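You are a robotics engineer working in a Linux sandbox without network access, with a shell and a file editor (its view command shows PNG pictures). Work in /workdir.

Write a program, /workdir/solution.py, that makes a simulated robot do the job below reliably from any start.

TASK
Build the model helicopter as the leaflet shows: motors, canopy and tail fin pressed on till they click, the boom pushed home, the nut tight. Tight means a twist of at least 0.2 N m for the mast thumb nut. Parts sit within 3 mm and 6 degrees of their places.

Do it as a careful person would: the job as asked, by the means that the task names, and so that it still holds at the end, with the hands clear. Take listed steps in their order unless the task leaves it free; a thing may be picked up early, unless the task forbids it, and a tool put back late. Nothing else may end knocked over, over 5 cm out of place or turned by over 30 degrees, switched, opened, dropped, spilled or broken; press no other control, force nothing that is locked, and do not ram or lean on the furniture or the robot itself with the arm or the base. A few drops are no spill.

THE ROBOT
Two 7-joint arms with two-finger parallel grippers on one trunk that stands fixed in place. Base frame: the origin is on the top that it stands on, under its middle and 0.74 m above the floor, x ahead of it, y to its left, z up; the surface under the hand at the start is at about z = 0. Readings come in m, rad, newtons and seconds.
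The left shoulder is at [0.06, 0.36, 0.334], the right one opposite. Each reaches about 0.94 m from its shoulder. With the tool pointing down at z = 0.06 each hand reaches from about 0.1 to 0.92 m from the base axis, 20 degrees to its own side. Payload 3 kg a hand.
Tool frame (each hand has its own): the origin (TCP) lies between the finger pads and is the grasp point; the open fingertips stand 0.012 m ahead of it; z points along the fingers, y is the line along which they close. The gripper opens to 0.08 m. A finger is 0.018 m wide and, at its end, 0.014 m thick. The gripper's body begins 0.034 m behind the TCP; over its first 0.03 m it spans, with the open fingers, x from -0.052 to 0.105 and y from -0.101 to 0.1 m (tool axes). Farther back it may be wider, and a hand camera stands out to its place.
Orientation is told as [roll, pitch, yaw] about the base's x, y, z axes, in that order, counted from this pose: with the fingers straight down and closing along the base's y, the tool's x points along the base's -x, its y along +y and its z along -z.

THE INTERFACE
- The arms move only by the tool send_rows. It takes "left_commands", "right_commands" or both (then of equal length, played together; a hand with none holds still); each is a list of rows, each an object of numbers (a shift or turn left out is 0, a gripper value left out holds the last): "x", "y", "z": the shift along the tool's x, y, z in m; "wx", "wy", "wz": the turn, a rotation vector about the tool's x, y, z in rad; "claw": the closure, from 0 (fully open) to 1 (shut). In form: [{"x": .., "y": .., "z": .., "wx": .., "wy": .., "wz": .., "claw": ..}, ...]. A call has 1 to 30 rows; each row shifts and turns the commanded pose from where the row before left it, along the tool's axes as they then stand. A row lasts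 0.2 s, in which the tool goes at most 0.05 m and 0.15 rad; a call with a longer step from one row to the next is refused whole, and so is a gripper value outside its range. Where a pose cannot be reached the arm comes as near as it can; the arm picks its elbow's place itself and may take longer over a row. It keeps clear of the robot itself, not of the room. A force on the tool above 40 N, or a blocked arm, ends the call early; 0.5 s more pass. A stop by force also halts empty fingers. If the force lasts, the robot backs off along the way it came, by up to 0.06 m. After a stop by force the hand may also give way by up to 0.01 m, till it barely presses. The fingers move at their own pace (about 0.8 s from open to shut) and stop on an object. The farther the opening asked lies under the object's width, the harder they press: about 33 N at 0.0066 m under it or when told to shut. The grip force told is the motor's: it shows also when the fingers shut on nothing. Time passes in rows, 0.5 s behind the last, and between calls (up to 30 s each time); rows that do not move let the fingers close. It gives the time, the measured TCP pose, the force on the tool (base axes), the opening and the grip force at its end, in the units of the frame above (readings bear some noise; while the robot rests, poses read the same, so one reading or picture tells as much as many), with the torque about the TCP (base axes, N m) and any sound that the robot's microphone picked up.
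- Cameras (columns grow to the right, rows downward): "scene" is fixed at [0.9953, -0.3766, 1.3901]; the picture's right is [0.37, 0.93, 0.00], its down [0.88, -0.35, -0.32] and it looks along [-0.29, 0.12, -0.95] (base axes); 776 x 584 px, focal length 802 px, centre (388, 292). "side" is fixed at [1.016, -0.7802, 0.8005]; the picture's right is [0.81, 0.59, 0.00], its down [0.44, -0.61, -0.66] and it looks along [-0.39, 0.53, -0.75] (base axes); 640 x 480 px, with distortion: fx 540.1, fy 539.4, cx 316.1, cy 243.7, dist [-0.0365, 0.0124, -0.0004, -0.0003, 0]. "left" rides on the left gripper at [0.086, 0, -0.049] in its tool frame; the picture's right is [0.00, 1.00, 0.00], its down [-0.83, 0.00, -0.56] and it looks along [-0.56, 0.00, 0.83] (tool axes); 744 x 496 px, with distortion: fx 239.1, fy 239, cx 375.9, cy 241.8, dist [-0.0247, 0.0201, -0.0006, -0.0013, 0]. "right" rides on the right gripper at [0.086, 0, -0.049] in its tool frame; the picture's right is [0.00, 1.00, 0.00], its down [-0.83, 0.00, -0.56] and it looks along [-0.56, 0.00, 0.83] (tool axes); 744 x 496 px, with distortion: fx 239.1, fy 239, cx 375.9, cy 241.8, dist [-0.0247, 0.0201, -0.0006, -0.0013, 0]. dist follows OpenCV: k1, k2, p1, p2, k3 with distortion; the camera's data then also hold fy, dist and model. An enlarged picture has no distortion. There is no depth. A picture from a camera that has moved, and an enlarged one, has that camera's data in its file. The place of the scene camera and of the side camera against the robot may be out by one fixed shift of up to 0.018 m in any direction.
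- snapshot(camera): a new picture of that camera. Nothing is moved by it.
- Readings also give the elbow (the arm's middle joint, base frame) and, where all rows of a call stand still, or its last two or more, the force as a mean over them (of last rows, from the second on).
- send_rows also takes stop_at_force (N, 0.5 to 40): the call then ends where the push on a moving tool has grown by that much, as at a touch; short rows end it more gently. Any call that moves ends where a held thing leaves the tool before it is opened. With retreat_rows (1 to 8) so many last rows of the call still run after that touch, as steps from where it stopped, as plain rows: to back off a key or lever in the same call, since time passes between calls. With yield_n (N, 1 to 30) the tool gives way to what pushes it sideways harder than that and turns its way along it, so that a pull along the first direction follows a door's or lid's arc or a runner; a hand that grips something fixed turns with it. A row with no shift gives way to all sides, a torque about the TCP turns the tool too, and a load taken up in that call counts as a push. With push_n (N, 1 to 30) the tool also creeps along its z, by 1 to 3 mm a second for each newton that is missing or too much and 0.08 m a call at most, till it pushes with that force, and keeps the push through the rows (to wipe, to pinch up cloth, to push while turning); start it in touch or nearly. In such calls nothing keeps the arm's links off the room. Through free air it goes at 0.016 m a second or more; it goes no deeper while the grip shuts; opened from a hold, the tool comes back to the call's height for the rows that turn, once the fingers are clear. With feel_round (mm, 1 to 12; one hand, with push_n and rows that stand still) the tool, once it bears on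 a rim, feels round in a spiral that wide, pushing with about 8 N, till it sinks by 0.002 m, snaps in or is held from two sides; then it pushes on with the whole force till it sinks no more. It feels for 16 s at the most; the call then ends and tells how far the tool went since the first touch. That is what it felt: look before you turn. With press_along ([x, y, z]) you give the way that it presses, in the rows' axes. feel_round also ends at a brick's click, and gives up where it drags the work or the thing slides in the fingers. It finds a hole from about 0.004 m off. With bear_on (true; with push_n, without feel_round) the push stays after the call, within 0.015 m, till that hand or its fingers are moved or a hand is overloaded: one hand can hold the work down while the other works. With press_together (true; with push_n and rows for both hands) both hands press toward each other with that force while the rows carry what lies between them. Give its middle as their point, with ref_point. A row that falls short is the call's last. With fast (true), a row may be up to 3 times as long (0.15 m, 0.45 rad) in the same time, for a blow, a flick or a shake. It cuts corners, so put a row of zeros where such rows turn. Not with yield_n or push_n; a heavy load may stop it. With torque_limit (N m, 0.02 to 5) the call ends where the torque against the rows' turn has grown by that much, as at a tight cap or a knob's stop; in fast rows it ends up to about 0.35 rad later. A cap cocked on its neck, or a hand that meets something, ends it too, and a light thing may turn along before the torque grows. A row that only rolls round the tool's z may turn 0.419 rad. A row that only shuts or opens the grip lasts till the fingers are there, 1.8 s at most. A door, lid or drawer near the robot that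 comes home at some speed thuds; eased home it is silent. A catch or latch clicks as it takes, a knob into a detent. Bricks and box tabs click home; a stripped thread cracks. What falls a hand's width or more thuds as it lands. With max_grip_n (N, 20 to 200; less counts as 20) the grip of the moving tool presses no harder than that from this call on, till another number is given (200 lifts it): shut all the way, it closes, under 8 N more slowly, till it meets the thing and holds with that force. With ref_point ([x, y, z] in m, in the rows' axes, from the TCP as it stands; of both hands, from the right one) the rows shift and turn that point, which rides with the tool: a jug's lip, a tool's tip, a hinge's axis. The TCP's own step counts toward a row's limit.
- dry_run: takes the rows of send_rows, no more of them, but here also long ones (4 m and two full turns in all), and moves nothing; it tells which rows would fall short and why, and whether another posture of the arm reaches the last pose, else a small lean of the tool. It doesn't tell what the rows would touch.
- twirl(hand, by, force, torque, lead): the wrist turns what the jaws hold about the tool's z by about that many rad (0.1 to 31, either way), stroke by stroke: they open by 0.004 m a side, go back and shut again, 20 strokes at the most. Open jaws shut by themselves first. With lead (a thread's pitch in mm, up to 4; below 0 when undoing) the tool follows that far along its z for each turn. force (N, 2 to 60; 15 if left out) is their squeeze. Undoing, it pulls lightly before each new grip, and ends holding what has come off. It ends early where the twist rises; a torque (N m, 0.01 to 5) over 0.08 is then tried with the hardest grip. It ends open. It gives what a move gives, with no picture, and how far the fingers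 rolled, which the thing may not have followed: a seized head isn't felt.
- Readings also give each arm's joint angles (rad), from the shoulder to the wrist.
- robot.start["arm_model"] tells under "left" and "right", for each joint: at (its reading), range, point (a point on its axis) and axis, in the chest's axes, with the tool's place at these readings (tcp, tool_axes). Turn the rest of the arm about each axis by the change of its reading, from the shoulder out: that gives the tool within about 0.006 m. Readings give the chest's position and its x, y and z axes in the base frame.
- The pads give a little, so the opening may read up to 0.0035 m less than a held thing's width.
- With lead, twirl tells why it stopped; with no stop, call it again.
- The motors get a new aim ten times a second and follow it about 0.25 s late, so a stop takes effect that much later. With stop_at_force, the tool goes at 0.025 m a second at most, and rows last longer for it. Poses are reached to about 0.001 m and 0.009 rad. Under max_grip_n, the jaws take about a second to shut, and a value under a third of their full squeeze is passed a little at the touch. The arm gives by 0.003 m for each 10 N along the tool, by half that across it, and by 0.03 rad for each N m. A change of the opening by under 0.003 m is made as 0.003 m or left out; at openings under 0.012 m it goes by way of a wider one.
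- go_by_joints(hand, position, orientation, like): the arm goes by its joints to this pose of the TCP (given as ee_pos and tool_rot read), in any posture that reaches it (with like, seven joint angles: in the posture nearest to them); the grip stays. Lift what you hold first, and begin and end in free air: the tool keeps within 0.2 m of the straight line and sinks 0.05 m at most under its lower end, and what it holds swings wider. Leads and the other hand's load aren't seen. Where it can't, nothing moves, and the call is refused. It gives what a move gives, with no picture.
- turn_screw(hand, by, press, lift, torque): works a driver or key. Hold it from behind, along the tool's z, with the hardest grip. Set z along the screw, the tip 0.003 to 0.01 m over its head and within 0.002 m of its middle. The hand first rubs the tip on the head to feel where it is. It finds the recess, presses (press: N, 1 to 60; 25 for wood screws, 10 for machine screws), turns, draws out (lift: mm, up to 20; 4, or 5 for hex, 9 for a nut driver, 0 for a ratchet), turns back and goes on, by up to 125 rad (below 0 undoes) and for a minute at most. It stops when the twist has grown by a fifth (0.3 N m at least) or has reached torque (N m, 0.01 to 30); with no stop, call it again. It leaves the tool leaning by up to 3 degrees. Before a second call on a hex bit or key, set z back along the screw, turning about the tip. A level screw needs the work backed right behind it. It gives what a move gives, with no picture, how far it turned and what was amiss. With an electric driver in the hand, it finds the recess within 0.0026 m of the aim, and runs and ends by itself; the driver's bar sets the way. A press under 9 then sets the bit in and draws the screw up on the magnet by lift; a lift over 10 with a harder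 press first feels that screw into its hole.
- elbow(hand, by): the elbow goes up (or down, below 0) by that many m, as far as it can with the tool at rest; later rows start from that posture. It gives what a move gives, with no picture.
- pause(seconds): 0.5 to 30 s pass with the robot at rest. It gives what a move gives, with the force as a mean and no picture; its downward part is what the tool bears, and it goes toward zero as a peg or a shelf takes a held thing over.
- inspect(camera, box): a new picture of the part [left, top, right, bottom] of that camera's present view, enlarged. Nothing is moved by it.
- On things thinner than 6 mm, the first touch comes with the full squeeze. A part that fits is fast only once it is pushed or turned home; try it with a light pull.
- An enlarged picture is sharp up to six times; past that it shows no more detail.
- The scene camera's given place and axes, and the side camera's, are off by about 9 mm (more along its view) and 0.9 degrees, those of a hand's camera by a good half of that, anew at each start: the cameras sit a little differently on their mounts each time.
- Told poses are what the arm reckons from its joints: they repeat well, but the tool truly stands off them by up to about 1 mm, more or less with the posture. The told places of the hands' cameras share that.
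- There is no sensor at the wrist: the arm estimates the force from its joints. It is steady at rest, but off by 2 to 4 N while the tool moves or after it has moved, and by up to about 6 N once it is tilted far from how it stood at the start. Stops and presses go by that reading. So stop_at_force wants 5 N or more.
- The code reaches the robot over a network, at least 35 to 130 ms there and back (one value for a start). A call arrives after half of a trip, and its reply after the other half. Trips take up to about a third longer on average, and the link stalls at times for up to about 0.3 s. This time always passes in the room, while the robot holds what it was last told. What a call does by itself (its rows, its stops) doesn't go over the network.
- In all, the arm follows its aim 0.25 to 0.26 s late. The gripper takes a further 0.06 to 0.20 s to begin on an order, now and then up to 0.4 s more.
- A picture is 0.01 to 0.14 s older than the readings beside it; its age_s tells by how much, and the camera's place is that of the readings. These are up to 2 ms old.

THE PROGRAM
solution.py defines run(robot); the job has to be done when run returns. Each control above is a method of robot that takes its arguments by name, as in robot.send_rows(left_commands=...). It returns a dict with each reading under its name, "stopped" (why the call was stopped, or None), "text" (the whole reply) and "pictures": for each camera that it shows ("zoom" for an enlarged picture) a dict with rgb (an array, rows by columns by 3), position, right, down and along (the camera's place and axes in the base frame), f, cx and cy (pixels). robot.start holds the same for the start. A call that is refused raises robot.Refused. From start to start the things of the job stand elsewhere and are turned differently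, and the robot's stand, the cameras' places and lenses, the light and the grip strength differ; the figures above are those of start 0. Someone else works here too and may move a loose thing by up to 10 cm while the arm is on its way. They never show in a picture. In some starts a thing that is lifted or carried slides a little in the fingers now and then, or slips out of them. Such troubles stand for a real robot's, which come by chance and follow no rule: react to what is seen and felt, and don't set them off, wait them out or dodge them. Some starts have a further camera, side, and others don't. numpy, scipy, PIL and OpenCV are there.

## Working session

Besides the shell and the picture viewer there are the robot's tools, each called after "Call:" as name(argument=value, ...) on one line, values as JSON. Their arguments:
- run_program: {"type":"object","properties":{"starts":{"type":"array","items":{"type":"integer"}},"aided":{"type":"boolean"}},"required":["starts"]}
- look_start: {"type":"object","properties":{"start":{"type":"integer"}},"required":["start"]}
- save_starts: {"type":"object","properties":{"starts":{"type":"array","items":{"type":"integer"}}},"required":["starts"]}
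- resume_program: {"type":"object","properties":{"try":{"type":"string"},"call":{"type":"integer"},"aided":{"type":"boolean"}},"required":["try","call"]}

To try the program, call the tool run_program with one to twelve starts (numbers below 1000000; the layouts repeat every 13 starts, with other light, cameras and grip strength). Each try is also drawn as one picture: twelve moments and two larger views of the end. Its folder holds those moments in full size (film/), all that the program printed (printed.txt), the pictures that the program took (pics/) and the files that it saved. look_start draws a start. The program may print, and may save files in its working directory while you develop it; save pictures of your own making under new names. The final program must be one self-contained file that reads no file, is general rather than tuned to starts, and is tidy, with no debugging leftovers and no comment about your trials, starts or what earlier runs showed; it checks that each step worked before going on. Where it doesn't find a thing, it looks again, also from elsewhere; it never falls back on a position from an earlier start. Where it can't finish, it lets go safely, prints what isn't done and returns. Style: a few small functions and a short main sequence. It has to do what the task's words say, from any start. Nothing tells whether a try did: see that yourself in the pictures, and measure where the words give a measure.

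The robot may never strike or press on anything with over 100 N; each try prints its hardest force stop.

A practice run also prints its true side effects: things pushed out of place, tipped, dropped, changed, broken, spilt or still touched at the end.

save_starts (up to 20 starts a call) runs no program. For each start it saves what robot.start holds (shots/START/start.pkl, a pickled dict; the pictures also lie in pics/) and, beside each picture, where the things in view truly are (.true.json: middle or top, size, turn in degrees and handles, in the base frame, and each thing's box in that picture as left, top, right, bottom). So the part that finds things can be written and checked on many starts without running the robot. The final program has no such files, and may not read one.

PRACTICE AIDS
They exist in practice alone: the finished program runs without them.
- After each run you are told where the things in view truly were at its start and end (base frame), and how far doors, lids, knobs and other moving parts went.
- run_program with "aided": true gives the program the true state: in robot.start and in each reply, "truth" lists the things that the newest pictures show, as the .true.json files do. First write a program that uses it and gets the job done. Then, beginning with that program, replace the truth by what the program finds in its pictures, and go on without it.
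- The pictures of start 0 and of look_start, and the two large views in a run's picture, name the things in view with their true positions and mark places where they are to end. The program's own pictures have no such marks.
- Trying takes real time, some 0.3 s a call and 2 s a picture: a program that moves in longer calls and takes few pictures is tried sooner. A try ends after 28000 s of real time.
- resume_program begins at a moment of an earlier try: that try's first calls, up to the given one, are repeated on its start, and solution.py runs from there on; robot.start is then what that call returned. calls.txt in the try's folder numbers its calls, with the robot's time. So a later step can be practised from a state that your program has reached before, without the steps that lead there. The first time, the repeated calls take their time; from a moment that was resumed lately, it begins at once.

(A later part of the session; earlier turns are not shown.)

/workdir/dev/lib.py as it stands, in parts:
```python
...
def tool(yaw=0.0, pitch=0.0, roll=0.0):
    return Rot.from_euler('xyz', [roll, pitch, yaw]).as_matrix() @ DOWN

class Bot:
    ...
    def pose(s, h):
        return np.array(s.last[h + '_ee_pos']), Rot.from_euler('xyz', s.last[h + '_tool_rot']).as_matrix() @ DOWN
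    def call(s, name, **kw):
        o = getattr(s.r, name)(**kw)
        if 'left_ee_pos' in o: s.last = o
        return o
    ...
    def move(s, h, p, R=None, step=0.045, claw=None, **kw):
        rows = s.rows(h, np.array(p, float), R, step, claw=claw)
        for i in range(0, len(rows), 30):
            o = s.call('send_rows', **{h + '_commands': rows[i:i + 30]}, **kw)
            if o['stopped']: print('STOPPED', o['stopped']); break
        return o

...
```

View /workdir/m.png

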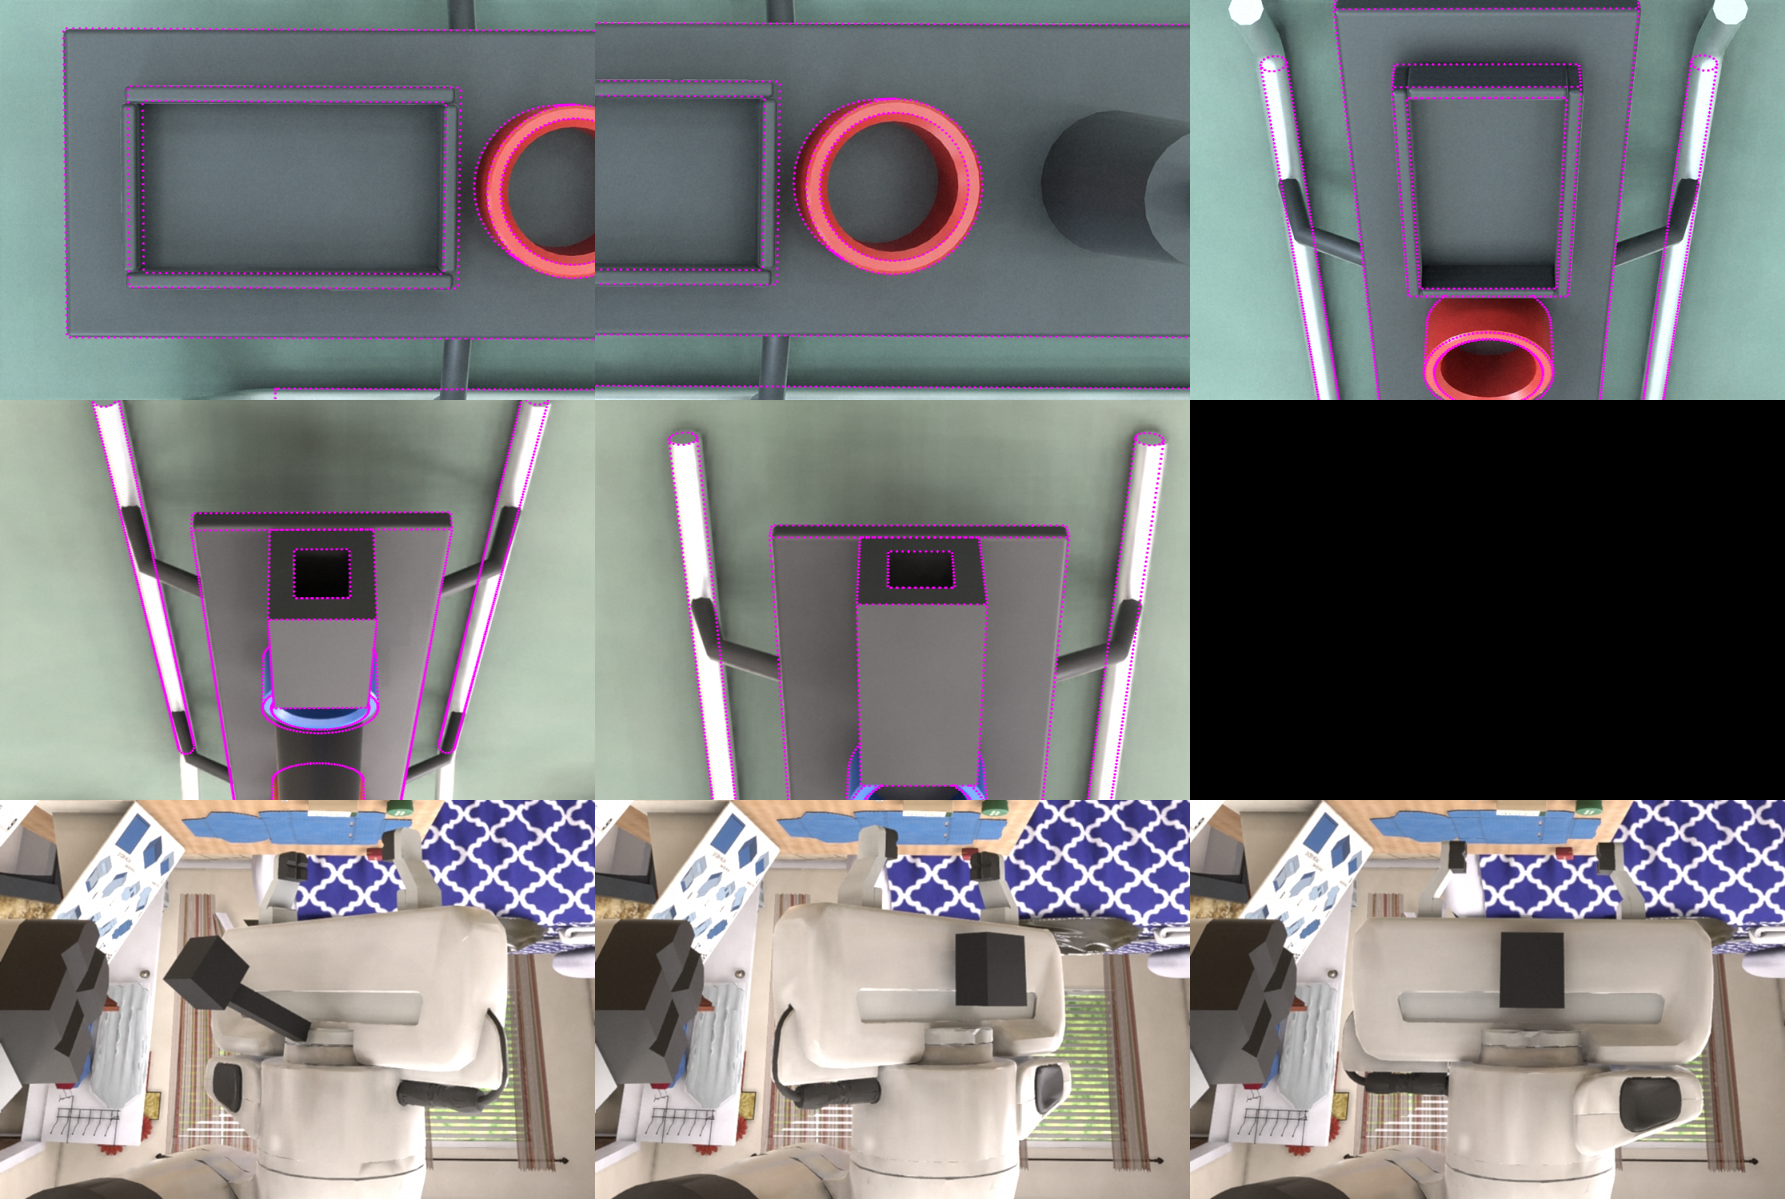

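```bash
cd /workdir
cat > dev/e5.py <<'EOF'
def lean(az, th):
    return tool(math.radians(az) - np.pi) @ Rot.from_rotvec([0, math.radians(th), 0]).as_matrix()
def run(robot):
    b = Bot(robot)
    np.set_printoptions(suppress=True, precision=1)
    b.move('left', [0.5, 0.35, 0.30], tool(0.0))
    b.move('right', [0.56, -0.35, 0.2], lean(135, 40))
    R = b.pose('right')[1]
    def cam():
        c = robot.inspect(camera='right', box=[300, 200, 424, 283])['pictures']['zoom']
        Rc = np.c_[c['right'], c['down'], c['along']]
        return c['position'] + Rc @ [0, 0.0435, 0.0889]
    b.call('pause', seconds=1)
    c0 = cam(); p0 = b.pose('right')[0]; cmd = np.zeros(3)
    def step(tag, ds, **kw):
        nonlocal cmd
        rows = [dict(zip('xyz', map(float, R.T @ np.array(d) / 1000))) for d in ds]
        cmd = cmd + np.sum(ds, 0)
        o = b.call('send_rows', right_commands=rows, **kw)
        c = (cam() - c0) * 1000
        print(tag, 'cmd', cmd, 'cam-cmd', c - cmd, 'read-cam', (b.pose('right')[0] - p0) * 1000 - c, o['right_ft_force'], o['clock'])
    for d in [.3] * 6 + [-.3] * 6: step('small', [(d, 0, 0)])
    rng = np.random.default_rng(0)
    for i in range(6): step('updown', [(0, 0, 8), (*rng.uniform(-.6, .6, 2), 0), (0, 0, -4), (0, 0, -4)])
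    for i in range(6): step('outin', [(5, 5, 5), (0, 0, 0), np.array([-5, -5, -5]) + rng.uniform(-.6, .6, 3), (0, 0, 0), (0, 0, 0)])
    for i in range(4): step('2mm', [rng.uniform(-2, 2, 3)])
    for i in range(4): step('far', [rng.uniform(-25, 25, 3)] * 2)
    for i in range(3):
        step('slowdown', [(0, 0, -5)] * 4, stop_at_force=8)
        step('up', [(0, 0, 20)])
    for i in range(2): step('still', [(0, 0, 0)] * 5)
EOF
cat dev/lib.py dev/e5.py > solution.py
```

```text
(no output)
```

Call:
run_program(starts=[3], aided=true)

```text
start 3: the program ran to its end; ended at 57 s after 84 calls; force stops 0; side effects: none; picture: runs/006_start3/film.png
truly, at the start (base frame, m): helicopter chassis middle [0.56, -0.211, 0.104], turned 90.0 degrees; flight battery middle [0.48, -0.365, 0.019], turned 94.0 degrees; white main gear middle [0.505, 0.202, 0.016], turned 90.0 degrees; grey main gear middle [0.608, 0.202, 0.016], turned 90.0 degrees; swash plate middle [0.7, -0.16, 0.016], turned 90.0 degrees; mast sleeve middle [0.7, -0.1, 0.022], turned 90.0 degrees; black rotor middle [0.59, -0.558, 0.017], turned -180.0 degrees; yellow rotor middle [0.59, -0.498, 0.017], turned -180.0 degrees; balance bar middle [0.57, -0.442, 0.016], turned 90.0 degrees; tail boom middle [0.705, 0.125, 0.03], turned 90.0 degrees; red motor middle [0.7, -0.28, 0.026], turned 90.0 degrees; blue motor middle [0.7, -0.225, 0.033], turned 90.0 degrees; helicopter canopy middle [0.69, -0.368, 0.031], turned 90.0 degrees; mast thumb nut middle [0.7, -0.045, 0.019], turned 90.0 degrees; tail fin middle [0.625, 0.111, 0.03], turned 90.0 degrees; helicopter project board middle [0.59, -0.17, 0.011], turned 90.0 degrees
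truly, at the end (base frame, m): helicopter chassis middle [0.56, -0.211, 0.104], turned 90.0 degrees; flight battery middle [0.48, -0.365, 0.019], turned 94.0 degrees; white main gear middle [0.505, 0.202, 0.016], turned 90.0 degrees; grey main gear middle [0.608, 0.202, 0.016], turned 90.0 degrees; swash plate middle [0.7, -0.16, 0.016], turned 90.0 degrees; mast sleeve middle [0.7, -0.1, 0.022], turned 90.0 degrees; black rotor middle [0.59, -0.558, 0.017], turned -180.0 degrees; yellow rotor middle [0.59, -0.498, 0.017], turned -180.0 degrees; balance bar middle [0.57, -0.442, 0.016], turned 90.0 degrees; tail boom middle [0.705, 0.125, 0.03], turned 90.0 degrees; red motor middle [0.7, -0.28, 0.026], turned 90.0 degrees; blue motor middle [0.7, -0.225, 0.033], turned 90.0 degrees; helicopter canopy middle [0.69, -0.368, 0.031], turned 90.0 degrees; mast thumb nut middle [0.7, -0.045, 0.019], turned 90.0 degrees; tail fin middle [0.625, 0.111, 0.03], turned 90.0 degrees; helicopter project board middle [0.59, -0.17, 0.011], turned 90.0 degrees
 ] cam-cmd [ 0.1 -0.3 -0.2] read-cam [ 0.2 -0.3  0.1] [-1.6, 0.0, -0.3] 23.9
updown cmd [0.2 0.4 0. ] cam-cmd [-0.3  0.6 -0.1] read-cam [ 0.4 -0.3  0.1] [-1.9, -1.2, 1.1] 25.4
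updown cmd [ 0.5 -0.2  0. ] cam-cmd [-0.  -0.3 -0.1] read-cam [ 0.3 -0.3 -0. ] [-1.5, -0.4, 1.0] 27.0
outin cmd [ 1.  -0.7  0.3] cam-cmd [-0.7  0.3 -0.3] read-cam [ 0.4 -0.3 -0.1] [-1.3, 0.6, 1.2] 28.7
outin cmd [ 0.6 -0.3  0.3] cam-cmd [-0.9 -0.1 -0.1] read-cam [ 0.5 -0.   0.1] [-1.5, 0.9, 1.1] 30.4
outin cmd [ 0.3 -0.4 -0.2] cam-cmd [-0.2  0.5 -0.2] read-cam [ 0.5 -0.2  0.2] [-1.3, 1.2, 0.7] 32.1
outin cmd [-0.1 -0.2 -0.1] cam-cmd [-0.7  0.4 -0.4] read-cam [ 0.5 -0.3  0.3] [0.1, 1.7, 1.1] 33.9
outin cmd [ 0.  -0.3  0.5] cam-cmd [-0.7  0.5 -0.1] read-cam [ 0.1 -0.1  0.2] [1.1, 2.5, 1.1] 35.6
outin cmd [ 0.6 -0.1  0.7] cam-cmd [-0.8 -0.1 -0.1] read-cam [0.2 0.  0.1] [0.9, 2.4, 1.1] 37.4
2mm cmd [ 1.4 -0.5 -0.7] cam-cmd [-0.8  0.6 -0.2] read-cam [ 0.4 -0.4 -0.1] [0.9, 2.4, 0.9] 38.3
2mm cmd [ 2.3 -0.4 -1.5] cam-cmd [-0.8  0.4 -0.3] read-cam [ 0.4 -0.4  0. ] [0.4, 1.9, 0.5] 39.2
2mm cmd [2.2 1.1 0.2] cam-cmd [-0.8  0.4 -0.6] read-cam [ 0.5 -0.6  0.1] [-0.2, 1.5, 0.0] 40.2
2mm cmd [ 1.6  1.4 -0.5] cam-cmd [-1.  -0.1  0.1] read-cam [ 0.2 -0.1  0. ] [0.0, 1.4, 0.0] 41.1
far cmd [ 11.1 -14.8 -11.3] cam-cmd [-1.2  0.1 -0.5] read-cam [ 0.6 -0.1  0.3] [-1.1, 1.3, 0.6] 42.2
far cmd [ 50.1 -42.1   1. ] cam-cmd [-1.  -0.1  0.4] read-cam [ 0.5 -0.2  0.3] [-3.2, -0.7, -0.5] 43.4
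far cmd [ 8.5 -8.8 29.7] cam-cmd [-1.   0.3 -0. ] read-cam [ 0.1 -0.3  0. ] [-1.2, -1.4, 0.5] 44.5
far cmd [-17.6  28.8 -14.4] cam-cmd [-1.3  0.2 -0. ] read-cam [ 0.5  0.1 -0. ] [-0.6, -1.6, 1.8] 45.7
slowdown cmd [-17.6  28.8 -34.4] cam-cmd [-0.9  0.   0.2] read-cam [ 0.3 -0.3  0.2] [-0.5, -0.7, 1.4] 47.2
up cmd [-17.6  28.8 -14.4] cam-cmd [-1.1  0.4 -0.1] read-cam [ 0.3 -0.3  0.1] [-1.0, -0.5, -0.8] 48.1
slowdown cmd [-17.6  28.8 -34.4] cam-cmd [-0.8  0.3 -0. ] read-cam [ 0.5 -0.4  0.2] [-1.6, -0.1, 0.0] 49.6
up cmd [-17.6  28.8 -14.4] cam-cmd [-1.3  0.4 -0. ] read-cam [ 0.1 -0.3  0. ] [-1.2, -0.9, -0.6] 50.6
slowdown cmd [-17.6  28.8 -34.4] cam-cmd [-1.1  0.3  0.4] read-cam [ 0.3 -0.1 -0.1] [-1.1, -0.8, 2.2] 52.2
up cmd [-17.6  28.8 -14.4] cam-cmd [-1.1 -0.1 -0.3] read-cam [ 0.1 -0.4  0.2] [-0.8, -0.3, -0.1] 53.3
still cmd [-17.6  28.8 -14.4] cam-cmd [-1.   0.  -0.3] read-cam [ 0.1 -0.3  0.2] [-1.0, -0.2, -0.2] 55.0
still cmd [-17.6  28.8 -14.4] cam-cmd [-1.   0.  -0.3] read-cam [ 0.1 -0.3  0.2] [-0.8, -0.3, -0.1] 56.8
```

```bash
cd /workdir; cat runs/006_start3/printed.txt | head -20
```

```text
small cmd [0.3 0.  0. ] cam-cmd [ 0.4  0.  -0.2] read-cam [ 0.3 -0.2  0.2] [-3.2, -1.9, -0.2] 7.5
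small cmd [0.6 0.  0. ] cam-cmd [ 0.1  0.  -0.1] read-cam [ 0.3 -0.2  0.1] [-3.2, -2.0, -0.4] 8.4
small cmd [0.9 0.  0. ] cam-cmd [-0.2  0.  -0.1] read-cam [ 0.3 -0.2  0.1] [-2.9, -2.2, -0.3] 9.4
small cmd [1.2 0.  0. ] cam-cmd [-0.5  0.  -0.1] read-cam [ 0.3 -0.2  0.1] [-3.2, -2.0, -0.3] 10.3
small cmd [1.5 0.  0. ] cam-cmd [ 0.1 -0.2 -0.1] read-cam [ 0.3 -0.2 -0.1] [-2.9, -1.6, -0.1] 11.2
small cmd [1.8 0.  0. ] cam-cmd [-0.2 -0.2 -0.1] read-cam [ 0.3 -0.2 -0.1] [-2.8, -1.6, -0.2] 12.2
small cmd [1.5 0.  0. ] cam-cmd [ 0.1 -0.2 -0.1] read-cam [ 0.3 -0.2 -0.1] [-3.1, -1.8, -0.2] 13.1
small cmd [1.2 0.  0. ] cam-cmd [ 0.4 -0.2 -0.1] read-cam [ 0.3 -0.2 -0.1] [-2.8, -1.6, -0.2] 14.0
small cmd [0.9 0.  0. ] cam-cmd [-0.4 -0.2  0. ] read-cam [ 0.4  0.1 -0.1] [-2.4, -1.6, 0.2] 14.9
small cmd [0.6 0.  0. ] cam-cmd [-0.1 -0.2 -0. ] read-cam [ 0.4  0.1 -0.1] [-2.5, -1.7, 0.1] 15.9
small cmd [0.3 0.  0. ] cam-cmd [ 0.2 -0.2 -0. ] read-cam [ 0.4  0.1 -0.1] [-2.4, -1.6, 0.0] 16.8
small cmd [-0.  0.  0.] cam-cmd [ 0.5 -0.2 -0. ] read-cam [ 0.4  0.1 -0.1] [-2.3, -1.7, -0.2] 17.8
updown cmd [ 0.2 -0.3  0. ] cam-cmd [-0.3 -0.1  0.5] read-cam [ 0.7 -0.2  0.1] [-2.3, -0.6, -0.5] 19.3
updown cmd [-0.4 -0.9  0. ] cam-cmd [ 0.2 -0.3  0.2] read-cam [ 0.1 -0.3 -0.2] [-2.2, 0.0, 0.2] 20.9
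updown cmd [-0.  -0.4  0. ] cam-cmd [-0.3  0.1 -0.3] read-cam [ 0.2 -0.3  0. ] [-2.9, 1.1, -0.4] 22.4
updown cmd [ 0.1 -0.1  0. ] cam-cmd [ 0.1 -0.3 -0.2] read-cam [ 0.2 -0.3  0.1] [-1.6, 0.0, -0.3] 23.9
updown cmd [0.2 0.4 0. ] cam-cmd [-0.3  0.6 -0.1] read-cam [ 0.4 -0.3  0.1] [-1.9, -1.2, 1.1] 25.4
updown cmd [ 0.5 -0.2  0. ] cam-cmd [-0.  -0.3 -0.1] read-cam [ 0.3 -0.3 -0. ] [-1.5, -0.4, 1.0] 27.0
outin cmd [ 1.  -0.7  0.3] cam-cmd [-0.7  0.3 -0.3] read-cam [ 0.4 -0.3 -0.1] [-1.3, 0.6, 1.2] 28.7
outin cmd [ 0.6 -0.3  0.3] cam-cmd [-0.9 -0.1 -0.1] read-cam [ 0.5 -0.   0.1] [-1.5, 0.9, 1.1] 30.4
```

```bash
cd /workdir; ls; ls dev runs shots
```

```text
dev
m.png
m0.png
m1.png
pics
runs
shots
solution.py
start0
dev:
c1.py
c2.py
c3.py
c4.py
c5.py
c6.py
c7.py
c8.py
c9.py
e1.py
e2.py
e3.py
e4.py
e5.py
geo.py
lib.py
mont.py
p_ch.pkl
p_ch2.pkl
p_f.pkl
show.py

runs:
002_start3
003_start3
004_start3
005_start3
006_start3

shots:
0
1
10
11
12
2
3
4
5
6
7
8
9
```

```bash
cd /workdir; cat dev/lib.py; echo ------; cat dev/geo.py
```

```text
import math, pickle
import numpy as np
import cv2
from scipy.spatial.transform import Rotation as Rot

DOWN = np.diag([-1.0, 1.0, -1.0])

def tool(yaw=0.0, pitch=0.0, roll=0.0):
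    return Rot.from_euler('xyz', [roll, pitch, yaw]).as_matrix() @ DOWN

class Bot:
    def __init__(s, robot):
        s.r = robot
        s.last = robot.start
        s.cmd = {h: s.pose(h) for h in ('left', 'right')}
    def pose(s, h):
        return np.array(s.last[h + '_ee_pos']), Rot.from_euler('xyz', s.last[h + '_tool_rot']).as_matrix() @ DOWN
    def call(s, name, **kw):
        o = getattr(s.r, name)(**kw)
        if 'left_ee_pos' in o: s.last = o
        return o
    def rows(s, h, p, R=None, step=0.045, turn=0.14, claw=None, start=None):
        p0, R0 = start or s.pose(h)
        R = R0 if R is None else R
        w = Rot.from_matrix(R0.T @ R).as_rotvec()
        n = max(1, math.ceil(np.linalg.norm(p - p0) / step), math.ceil(np.linalg.norm(w) / turn))
        out = []
        for i in range(n):
            Ri = R0 @ Rot.from_rotvec(w * i / n).as_matrix()
            d = Ri.T @ (p - p0) / n
            row = dict(zip(('x', 'y', 'z', 'wx', 'wy', 'wz'), map(float, [*d, *(w / n)])))
            if claw is not None: row['claw'] = claw
            out.append(row)
        return out
    def move(s, h, p, R=None, step=0.045, claw=None, **kw):
        rows = s.rows(h, np.array(p, float), R, step, claw=claw)
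        for i in range(0, len(rows), 30):
            o = s.call('send_rows', **{h + '_commands': rows[i:i + 30]}, **kw)
            if o['stopped']: print('STOPPED', o['stopped']); break
        return o

def proj(pic, P):
    P = np.atleast_2d(np.array(P, float)) - pic['position']
    z = P @ pic['along']
    return np.c_[P @ pic['right'] / z * pic['f'] + pic['cx'], P @ pic['down'] / z * pic['f'] + pic['cy']]

CAM_P = np.array([0.086, 0, -0.049])
CAM_A = np.array([-0.5635, 0, 0.8261])

def cam_now(b, h):
    p, R = b.pose(h)
    pic0 = b.r.start['pictures'][h]
    p0 = np.array(b.r.start[h + '_ee_pos']); R0 = Rot.from_euler('xyz', b.r.start[h + '_tool_rot']).as_matrix() @ DOWN
    c = dict(pic0)
    c['position'] = p + R @ R0.T @ (pic0['position'] - p0)
    for k in ('right', 'down', 'along'): c[k] = R @ R0.T @ pic0[k]
    return c

def zoom(b, h, P, rad):
    c = cam_now(b, h) if h in ('left', 'right') else b.r.start['pictures'][h]
    H, W = c['rgb'].shape[:2]
    u, v = proj(c, P)[0]
    hh = max(rad * c['f'] / ((np.array(P) - c['position']) @ c['along']), H / 12)
    hh = min(hh, H / 2); hw = hh * W / H
    u = np.clip(u, hw, W - hw); v = np.clip(v, hh, H - hh)
    o = b.r.inspect(camera=h, box=[int(round(x)) for x in (u - hw, v - hh, u + hw, v + hh)])
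    pic = o['pictures']['zoom']
    pic['tool'] = b.pose(h) if h in ('left', 'right') else None
    pic['truth'] = o.get('truth'); pic['hand'] = h
    return pic
------
import math, pickle
import numpy as np, cv2
from scipy.spatial.transform import Rotation as Rot
from scipy.optimize import least_squares
DOWN = np.diag([-1.0, 1.0, -1.0])
def frame(p=(0,0,0), w=(0,0,0)):
    T = np.eye(4); T[:3,:3] = Rot.from_rotvec(w).as_matrix(); T[:3,3] = p; return T
def app(T, P): return np.asarray(P) @ T[:3,:3].T + T[:3,3]
inv = np.linalg.inv
def unit(v): return v / (np.linalg.norm(v, axis=-1, keepdims=True) + 1e-12)
def camT(pic):
    T = np.eye(4); T[:3,:3] = Rot.from_matrix(np.c_[pic['right'], pic['down'], pic['along']]).as_matrix(); T[:3,3] = pic['position']; return T
def toolT(pic):
    T = np.eye(4); T[:3,3], T[:3,:3] = pic['tool']; return T
def px(pic, C, P):
    Q = app(inv(C), P); return Q[...,:2] / Q[...,2:] * pic['f'] + [pic['cx'], pic['cy']]
def ray(pic, C, uv):
    return unit(C[:3,:3] @ [(uv[0]-pic['cx'])/pic['f'], (uv[1]-pic['cy'])/pic['f'], 1])
def onplane(pic, C, uv, z, ax=2):
    d = ray(pic, C, uv); return C[:3,3] + d * (z - C[ax,3]) / d[ax]
def tri(obs):
    A = np.zeros((3,3)); b = np.zeros(3)
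    for pic, C, uv in obs:
        d = ray(pic, C, uv); M = np.eye(3) - np.outer(d, d); A += M; b += M @ C[:3,3]
    return np.linalg.solve(A, b)
# lofts, mm
def lathe(prof, x=0, y=0, n=32):
    a = np.arange(n) * 2*np.pi/n
    return np.array([np.c_[x + r*np.cos(a), y + r*np.sin(a), np.full(n, z)] for r, z in prof])
def prism(poly, lo, hi, ax=2):
    poly = np.array(poly, float)
    return np.array([np.insert(poly, ax, v, axis=1) for v in (lo, hi)])
def box(x0,x1,y0,y1,z0,z1): return prism([(x0,y0),(x1,y0),(x1,y1),(x0,y1)], z0, z1)
def disc(r, z, x=0, y=0): return lathe([(r, z), (r, z+0.02)], x, y)
def rod(prof, y=0, z=0): return lathe(prof, y, z, 16)[..., [2,0,1]]
class Shape:
    def __init__(s, lofts, counts=None, step=1.0):
        E = []; s.hulls = []
        for V in lofts:
            V = np.asarray(V, float) / 1000; W = np.roll(V, -1, 1); c = V.mean((0,1)); n = V.shape[1]
            side = unit(np.cross(W[1:] - V[:-1], V[1:] - W[:-1]))
            cap = unit(np.cross(V, W).sum(1))[[0,-1]]
            N = np.concatenate([np.tile(cap[0], (1,n,1)), side, np.tile(cap[1], (1,n,1))])
            A = np.concatenate([V[:1], V])
            N = N * np.sign(((A - c) * N).sum(-1, keepdims=True))
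            E += [np.stack([V, W, N[:-1], N[1:]], 2).reshape(-1,4,3), np.stack([V[:-1], V[1:], N[1:-1], np.roll(N[1:-1],1,1)], 2).reshape(-1,4,3)]
            Nn = N.reshape(-1,3)[n-1:len(N)*n-n+1]
            s.hulls.append((Nn, (V.reshape(-1,3) @ Nn.T).max(0)))
        E = np.concatenate(E)
        L = np.linalg.norm(E[:,1]-E[:,0], axis=1)
        s.counts = np.where(L < 1e-4, 0, np.ceil(L*1000/step)).astype(int) if counts is None else counts
        t = np.concatenate([(np.arange(k)+.5)/k for k in s.counts if k])[:,None]
        E = np.repeat(E, s.counts, 0)
        s.P = E[:,0]*(1-t) + E[:,1]*t; s.tan = unit(E[:,1]-E[:,0]); s.n1 = E[:,2]; s.n2 = E[:,3]
        s.sharp = (s.n1*s.n2).sum(1) < 0.8
    def hides(s, P, eye):
        hid = np.zeros(len(P), bool)
        for N, d in s.hulls:
            a = d - 1e-4 - P @ N.T; b = (eye - P) @ N.T
            t = a / np.where(np.abs(b) < 1e-12, 1e-12, b)
            hid |= np.where(b < 0, t, 0).max(1).clip(0) < np.where(b >= 0, t, 1).min(1).clip(max=1)
        return hid
    def visible(s, eye, others=()):
        v = eye - s.P; f1 = (v*s.n1).sum(1) > 0; f2 = (v*s.n2).sum(1) > 0
        i = np.flatnonzero((f1 != f2) | (s.sharp & f1))
        i = i[~s.hides(s.P[i], eye)]
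        for sh, T in others: i = i[~sh.hides(app(T, s.P[i]), app(T, eye))]
        return i
def edges(pic, q, n, R):
    if 'img' not in pic: pic['img'] = cv2.GaussianBlur(np.sqrt(pic['rgb'].astype(np.float32)+10), (0,0), 0.8)
    s = np.arange(-R-2, R+2.1, 0.5); t = np.c_[-n[:,1], n[:,0]]
    prof = sum(cv2.remap(pic['img'], (q[:,None] + s[:,None]*n[:,None] + k*t[:,None] - 0.5).astype(np.float32), None, cv2.INTER_CUBIC, borderMode=cv2.BORDER_REPLICATE) for k in (-1.5,0,1.5))/3
    g = np.linalg.norm(prof[:,4:] - prof[:,:-4], axis=2); s = s[2:-2]
    peak = (g[:,1:-1] >= g[:,:-2]) & (g[:,1:-1] > g[:,2:])
    sc = peak * np.sqrt(g[:,1:-1]) * np.exp(-0.5*(s[1:-1]/(0.7*R))**2)
    k = sc.argmax(1) + 1; i = np.arange(len(q))
    a, b, c = g[i,k-1], g[i,k], g[i,k+1]
    d = s[k] + 0.25*(a-c)/np.minimum(a-2*b+c, -1e-6)
    H, W = pic['rgb'].shape[:2]
    ok = (sc.max(1) > 0) & (b > 0.35) & (q > 4).all(1) & (q < [W-4, H-4]).all(1)
    return d, ok, b
def bundle(p, free, scene, Rs=(12,8,5,3,2), verbose=True):
    """scene(p)-> list of (pic, C, lofts-key, lofts, T)"""
    keys = free
    def pack(): return np.concatenate([np.atleast_1d(p[k]).astype(float) for k in keys])
    def unpack(x):
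        j = 0
        for k in keys:
            n = np.size(p[k]); p[k] = x[j:j+n].copy() if np.ndim(p[k]) else float(x[j]); j += n
    for R in Rs:
        M = []; cnt = {}; sh = {}
        for pic, C, key, lofts, T in scene(p):
            if key not in sh: sh[key] = Shape(lofts); cnt[key] = sh[key].counts
            S = sh[key]; i = S.visible(app(inv(T), C[:3,3]))
            q = px(pic, C, app(T, S.P[i])); H, W = pic['rgb'].shape[:2]
            ins = (q > 4).all(1) & (q < [W-4, H-4]).all(1); i = i[ins]; q = q[ins]
            if len(i) == 0: M.append((i, q, q)); continue
            t = unit(px(pic, C, app(T, S.P[i] + 1e-4*S.tan[i])) - q); n = np.c_[-t[:,1], t[:,0]]
            d, ok, g = edges(pic, q, n, R)
            M.append((i[ok], (q + d[:,None]*n)[ok], n[ok]))
        x0 = pack()
        def res(x):
            unpack(x); out = []; sh = {}
            for (pic, C, key, lofts, T), (i, m, n) in zip(scene(p), M):
                if key not in sh: sh[key] = Shape(lofts, cnt[key])
                out.append(((px(pic, C, app(T, sh[key].P[i])) - m) * n).sum(1))
            return np.concatenate(out + [(x - x0)*0.3])
        x = x0.copy()
        r = res(x); J = np.array([(res(x + 1e-3*e) - r)/1e-3 for e in np.eye(len(x))]).T
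        dx = np.zeros(len(x))
        for it in range(10):
            rr = r + J @ dx; w = 1/(1 + (rr/(0.25*R))**2); w[-len(x):] = 1
            dx = np.linalg.solve(J.T @ (J*w[:,None]), -J.T @ (w*r))
        r = res(x + dx)
    if verbose: print('n', len(r), 'median', np.median(np.abs(r)).round(3), {k: np.round(p[k], 2).tolist() for k in keys})
    return r
def overlay(items, out='/workdir/m.png', cols=2, sc=1.0):
    ims = {}
    for pic, C, key, lofts, T in items:
        im = ims.setdefault(id(pic), cv2.resize(pic['rgb'], None, fx=sc, fy=sc, interpolation=cv2.INTER_AREA if sc < 1 else cv2.INTER_CUBIC))
        S = Shape(lofts); i = S.visible(app(inv(T), C[:3,3]))
        for u in px(pic, C, app(T, S.P[i])) * sc - 0.5:
            if np.abs(u).max() < 5000: cv2.circle(im, (int(u[0]*16), int(u[1]*16)), 10, (255,0,255), -1, cv2.LINE_AA, 4)
    ims = list(ims.values()); h = max(i.shape[0] for i in ims); w = max(i.shape[1] for i in ims)
    W = np.zeros((h*((len(ims)+cols-1)//cols), w*cols, 3), np.uint8)
    for k, i in enumerate(ims): W[(k//cols)*h:(k//cols)*h+i.shape[0], (k%cols)*w:(k%cols)*w+i.shape[1]] = i
    cv2.imwrite(out, W[..., ::-1])
def mm(v6): return frame(np.array(v6[:3])/1000, np.radians(v6[3:6]))
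```

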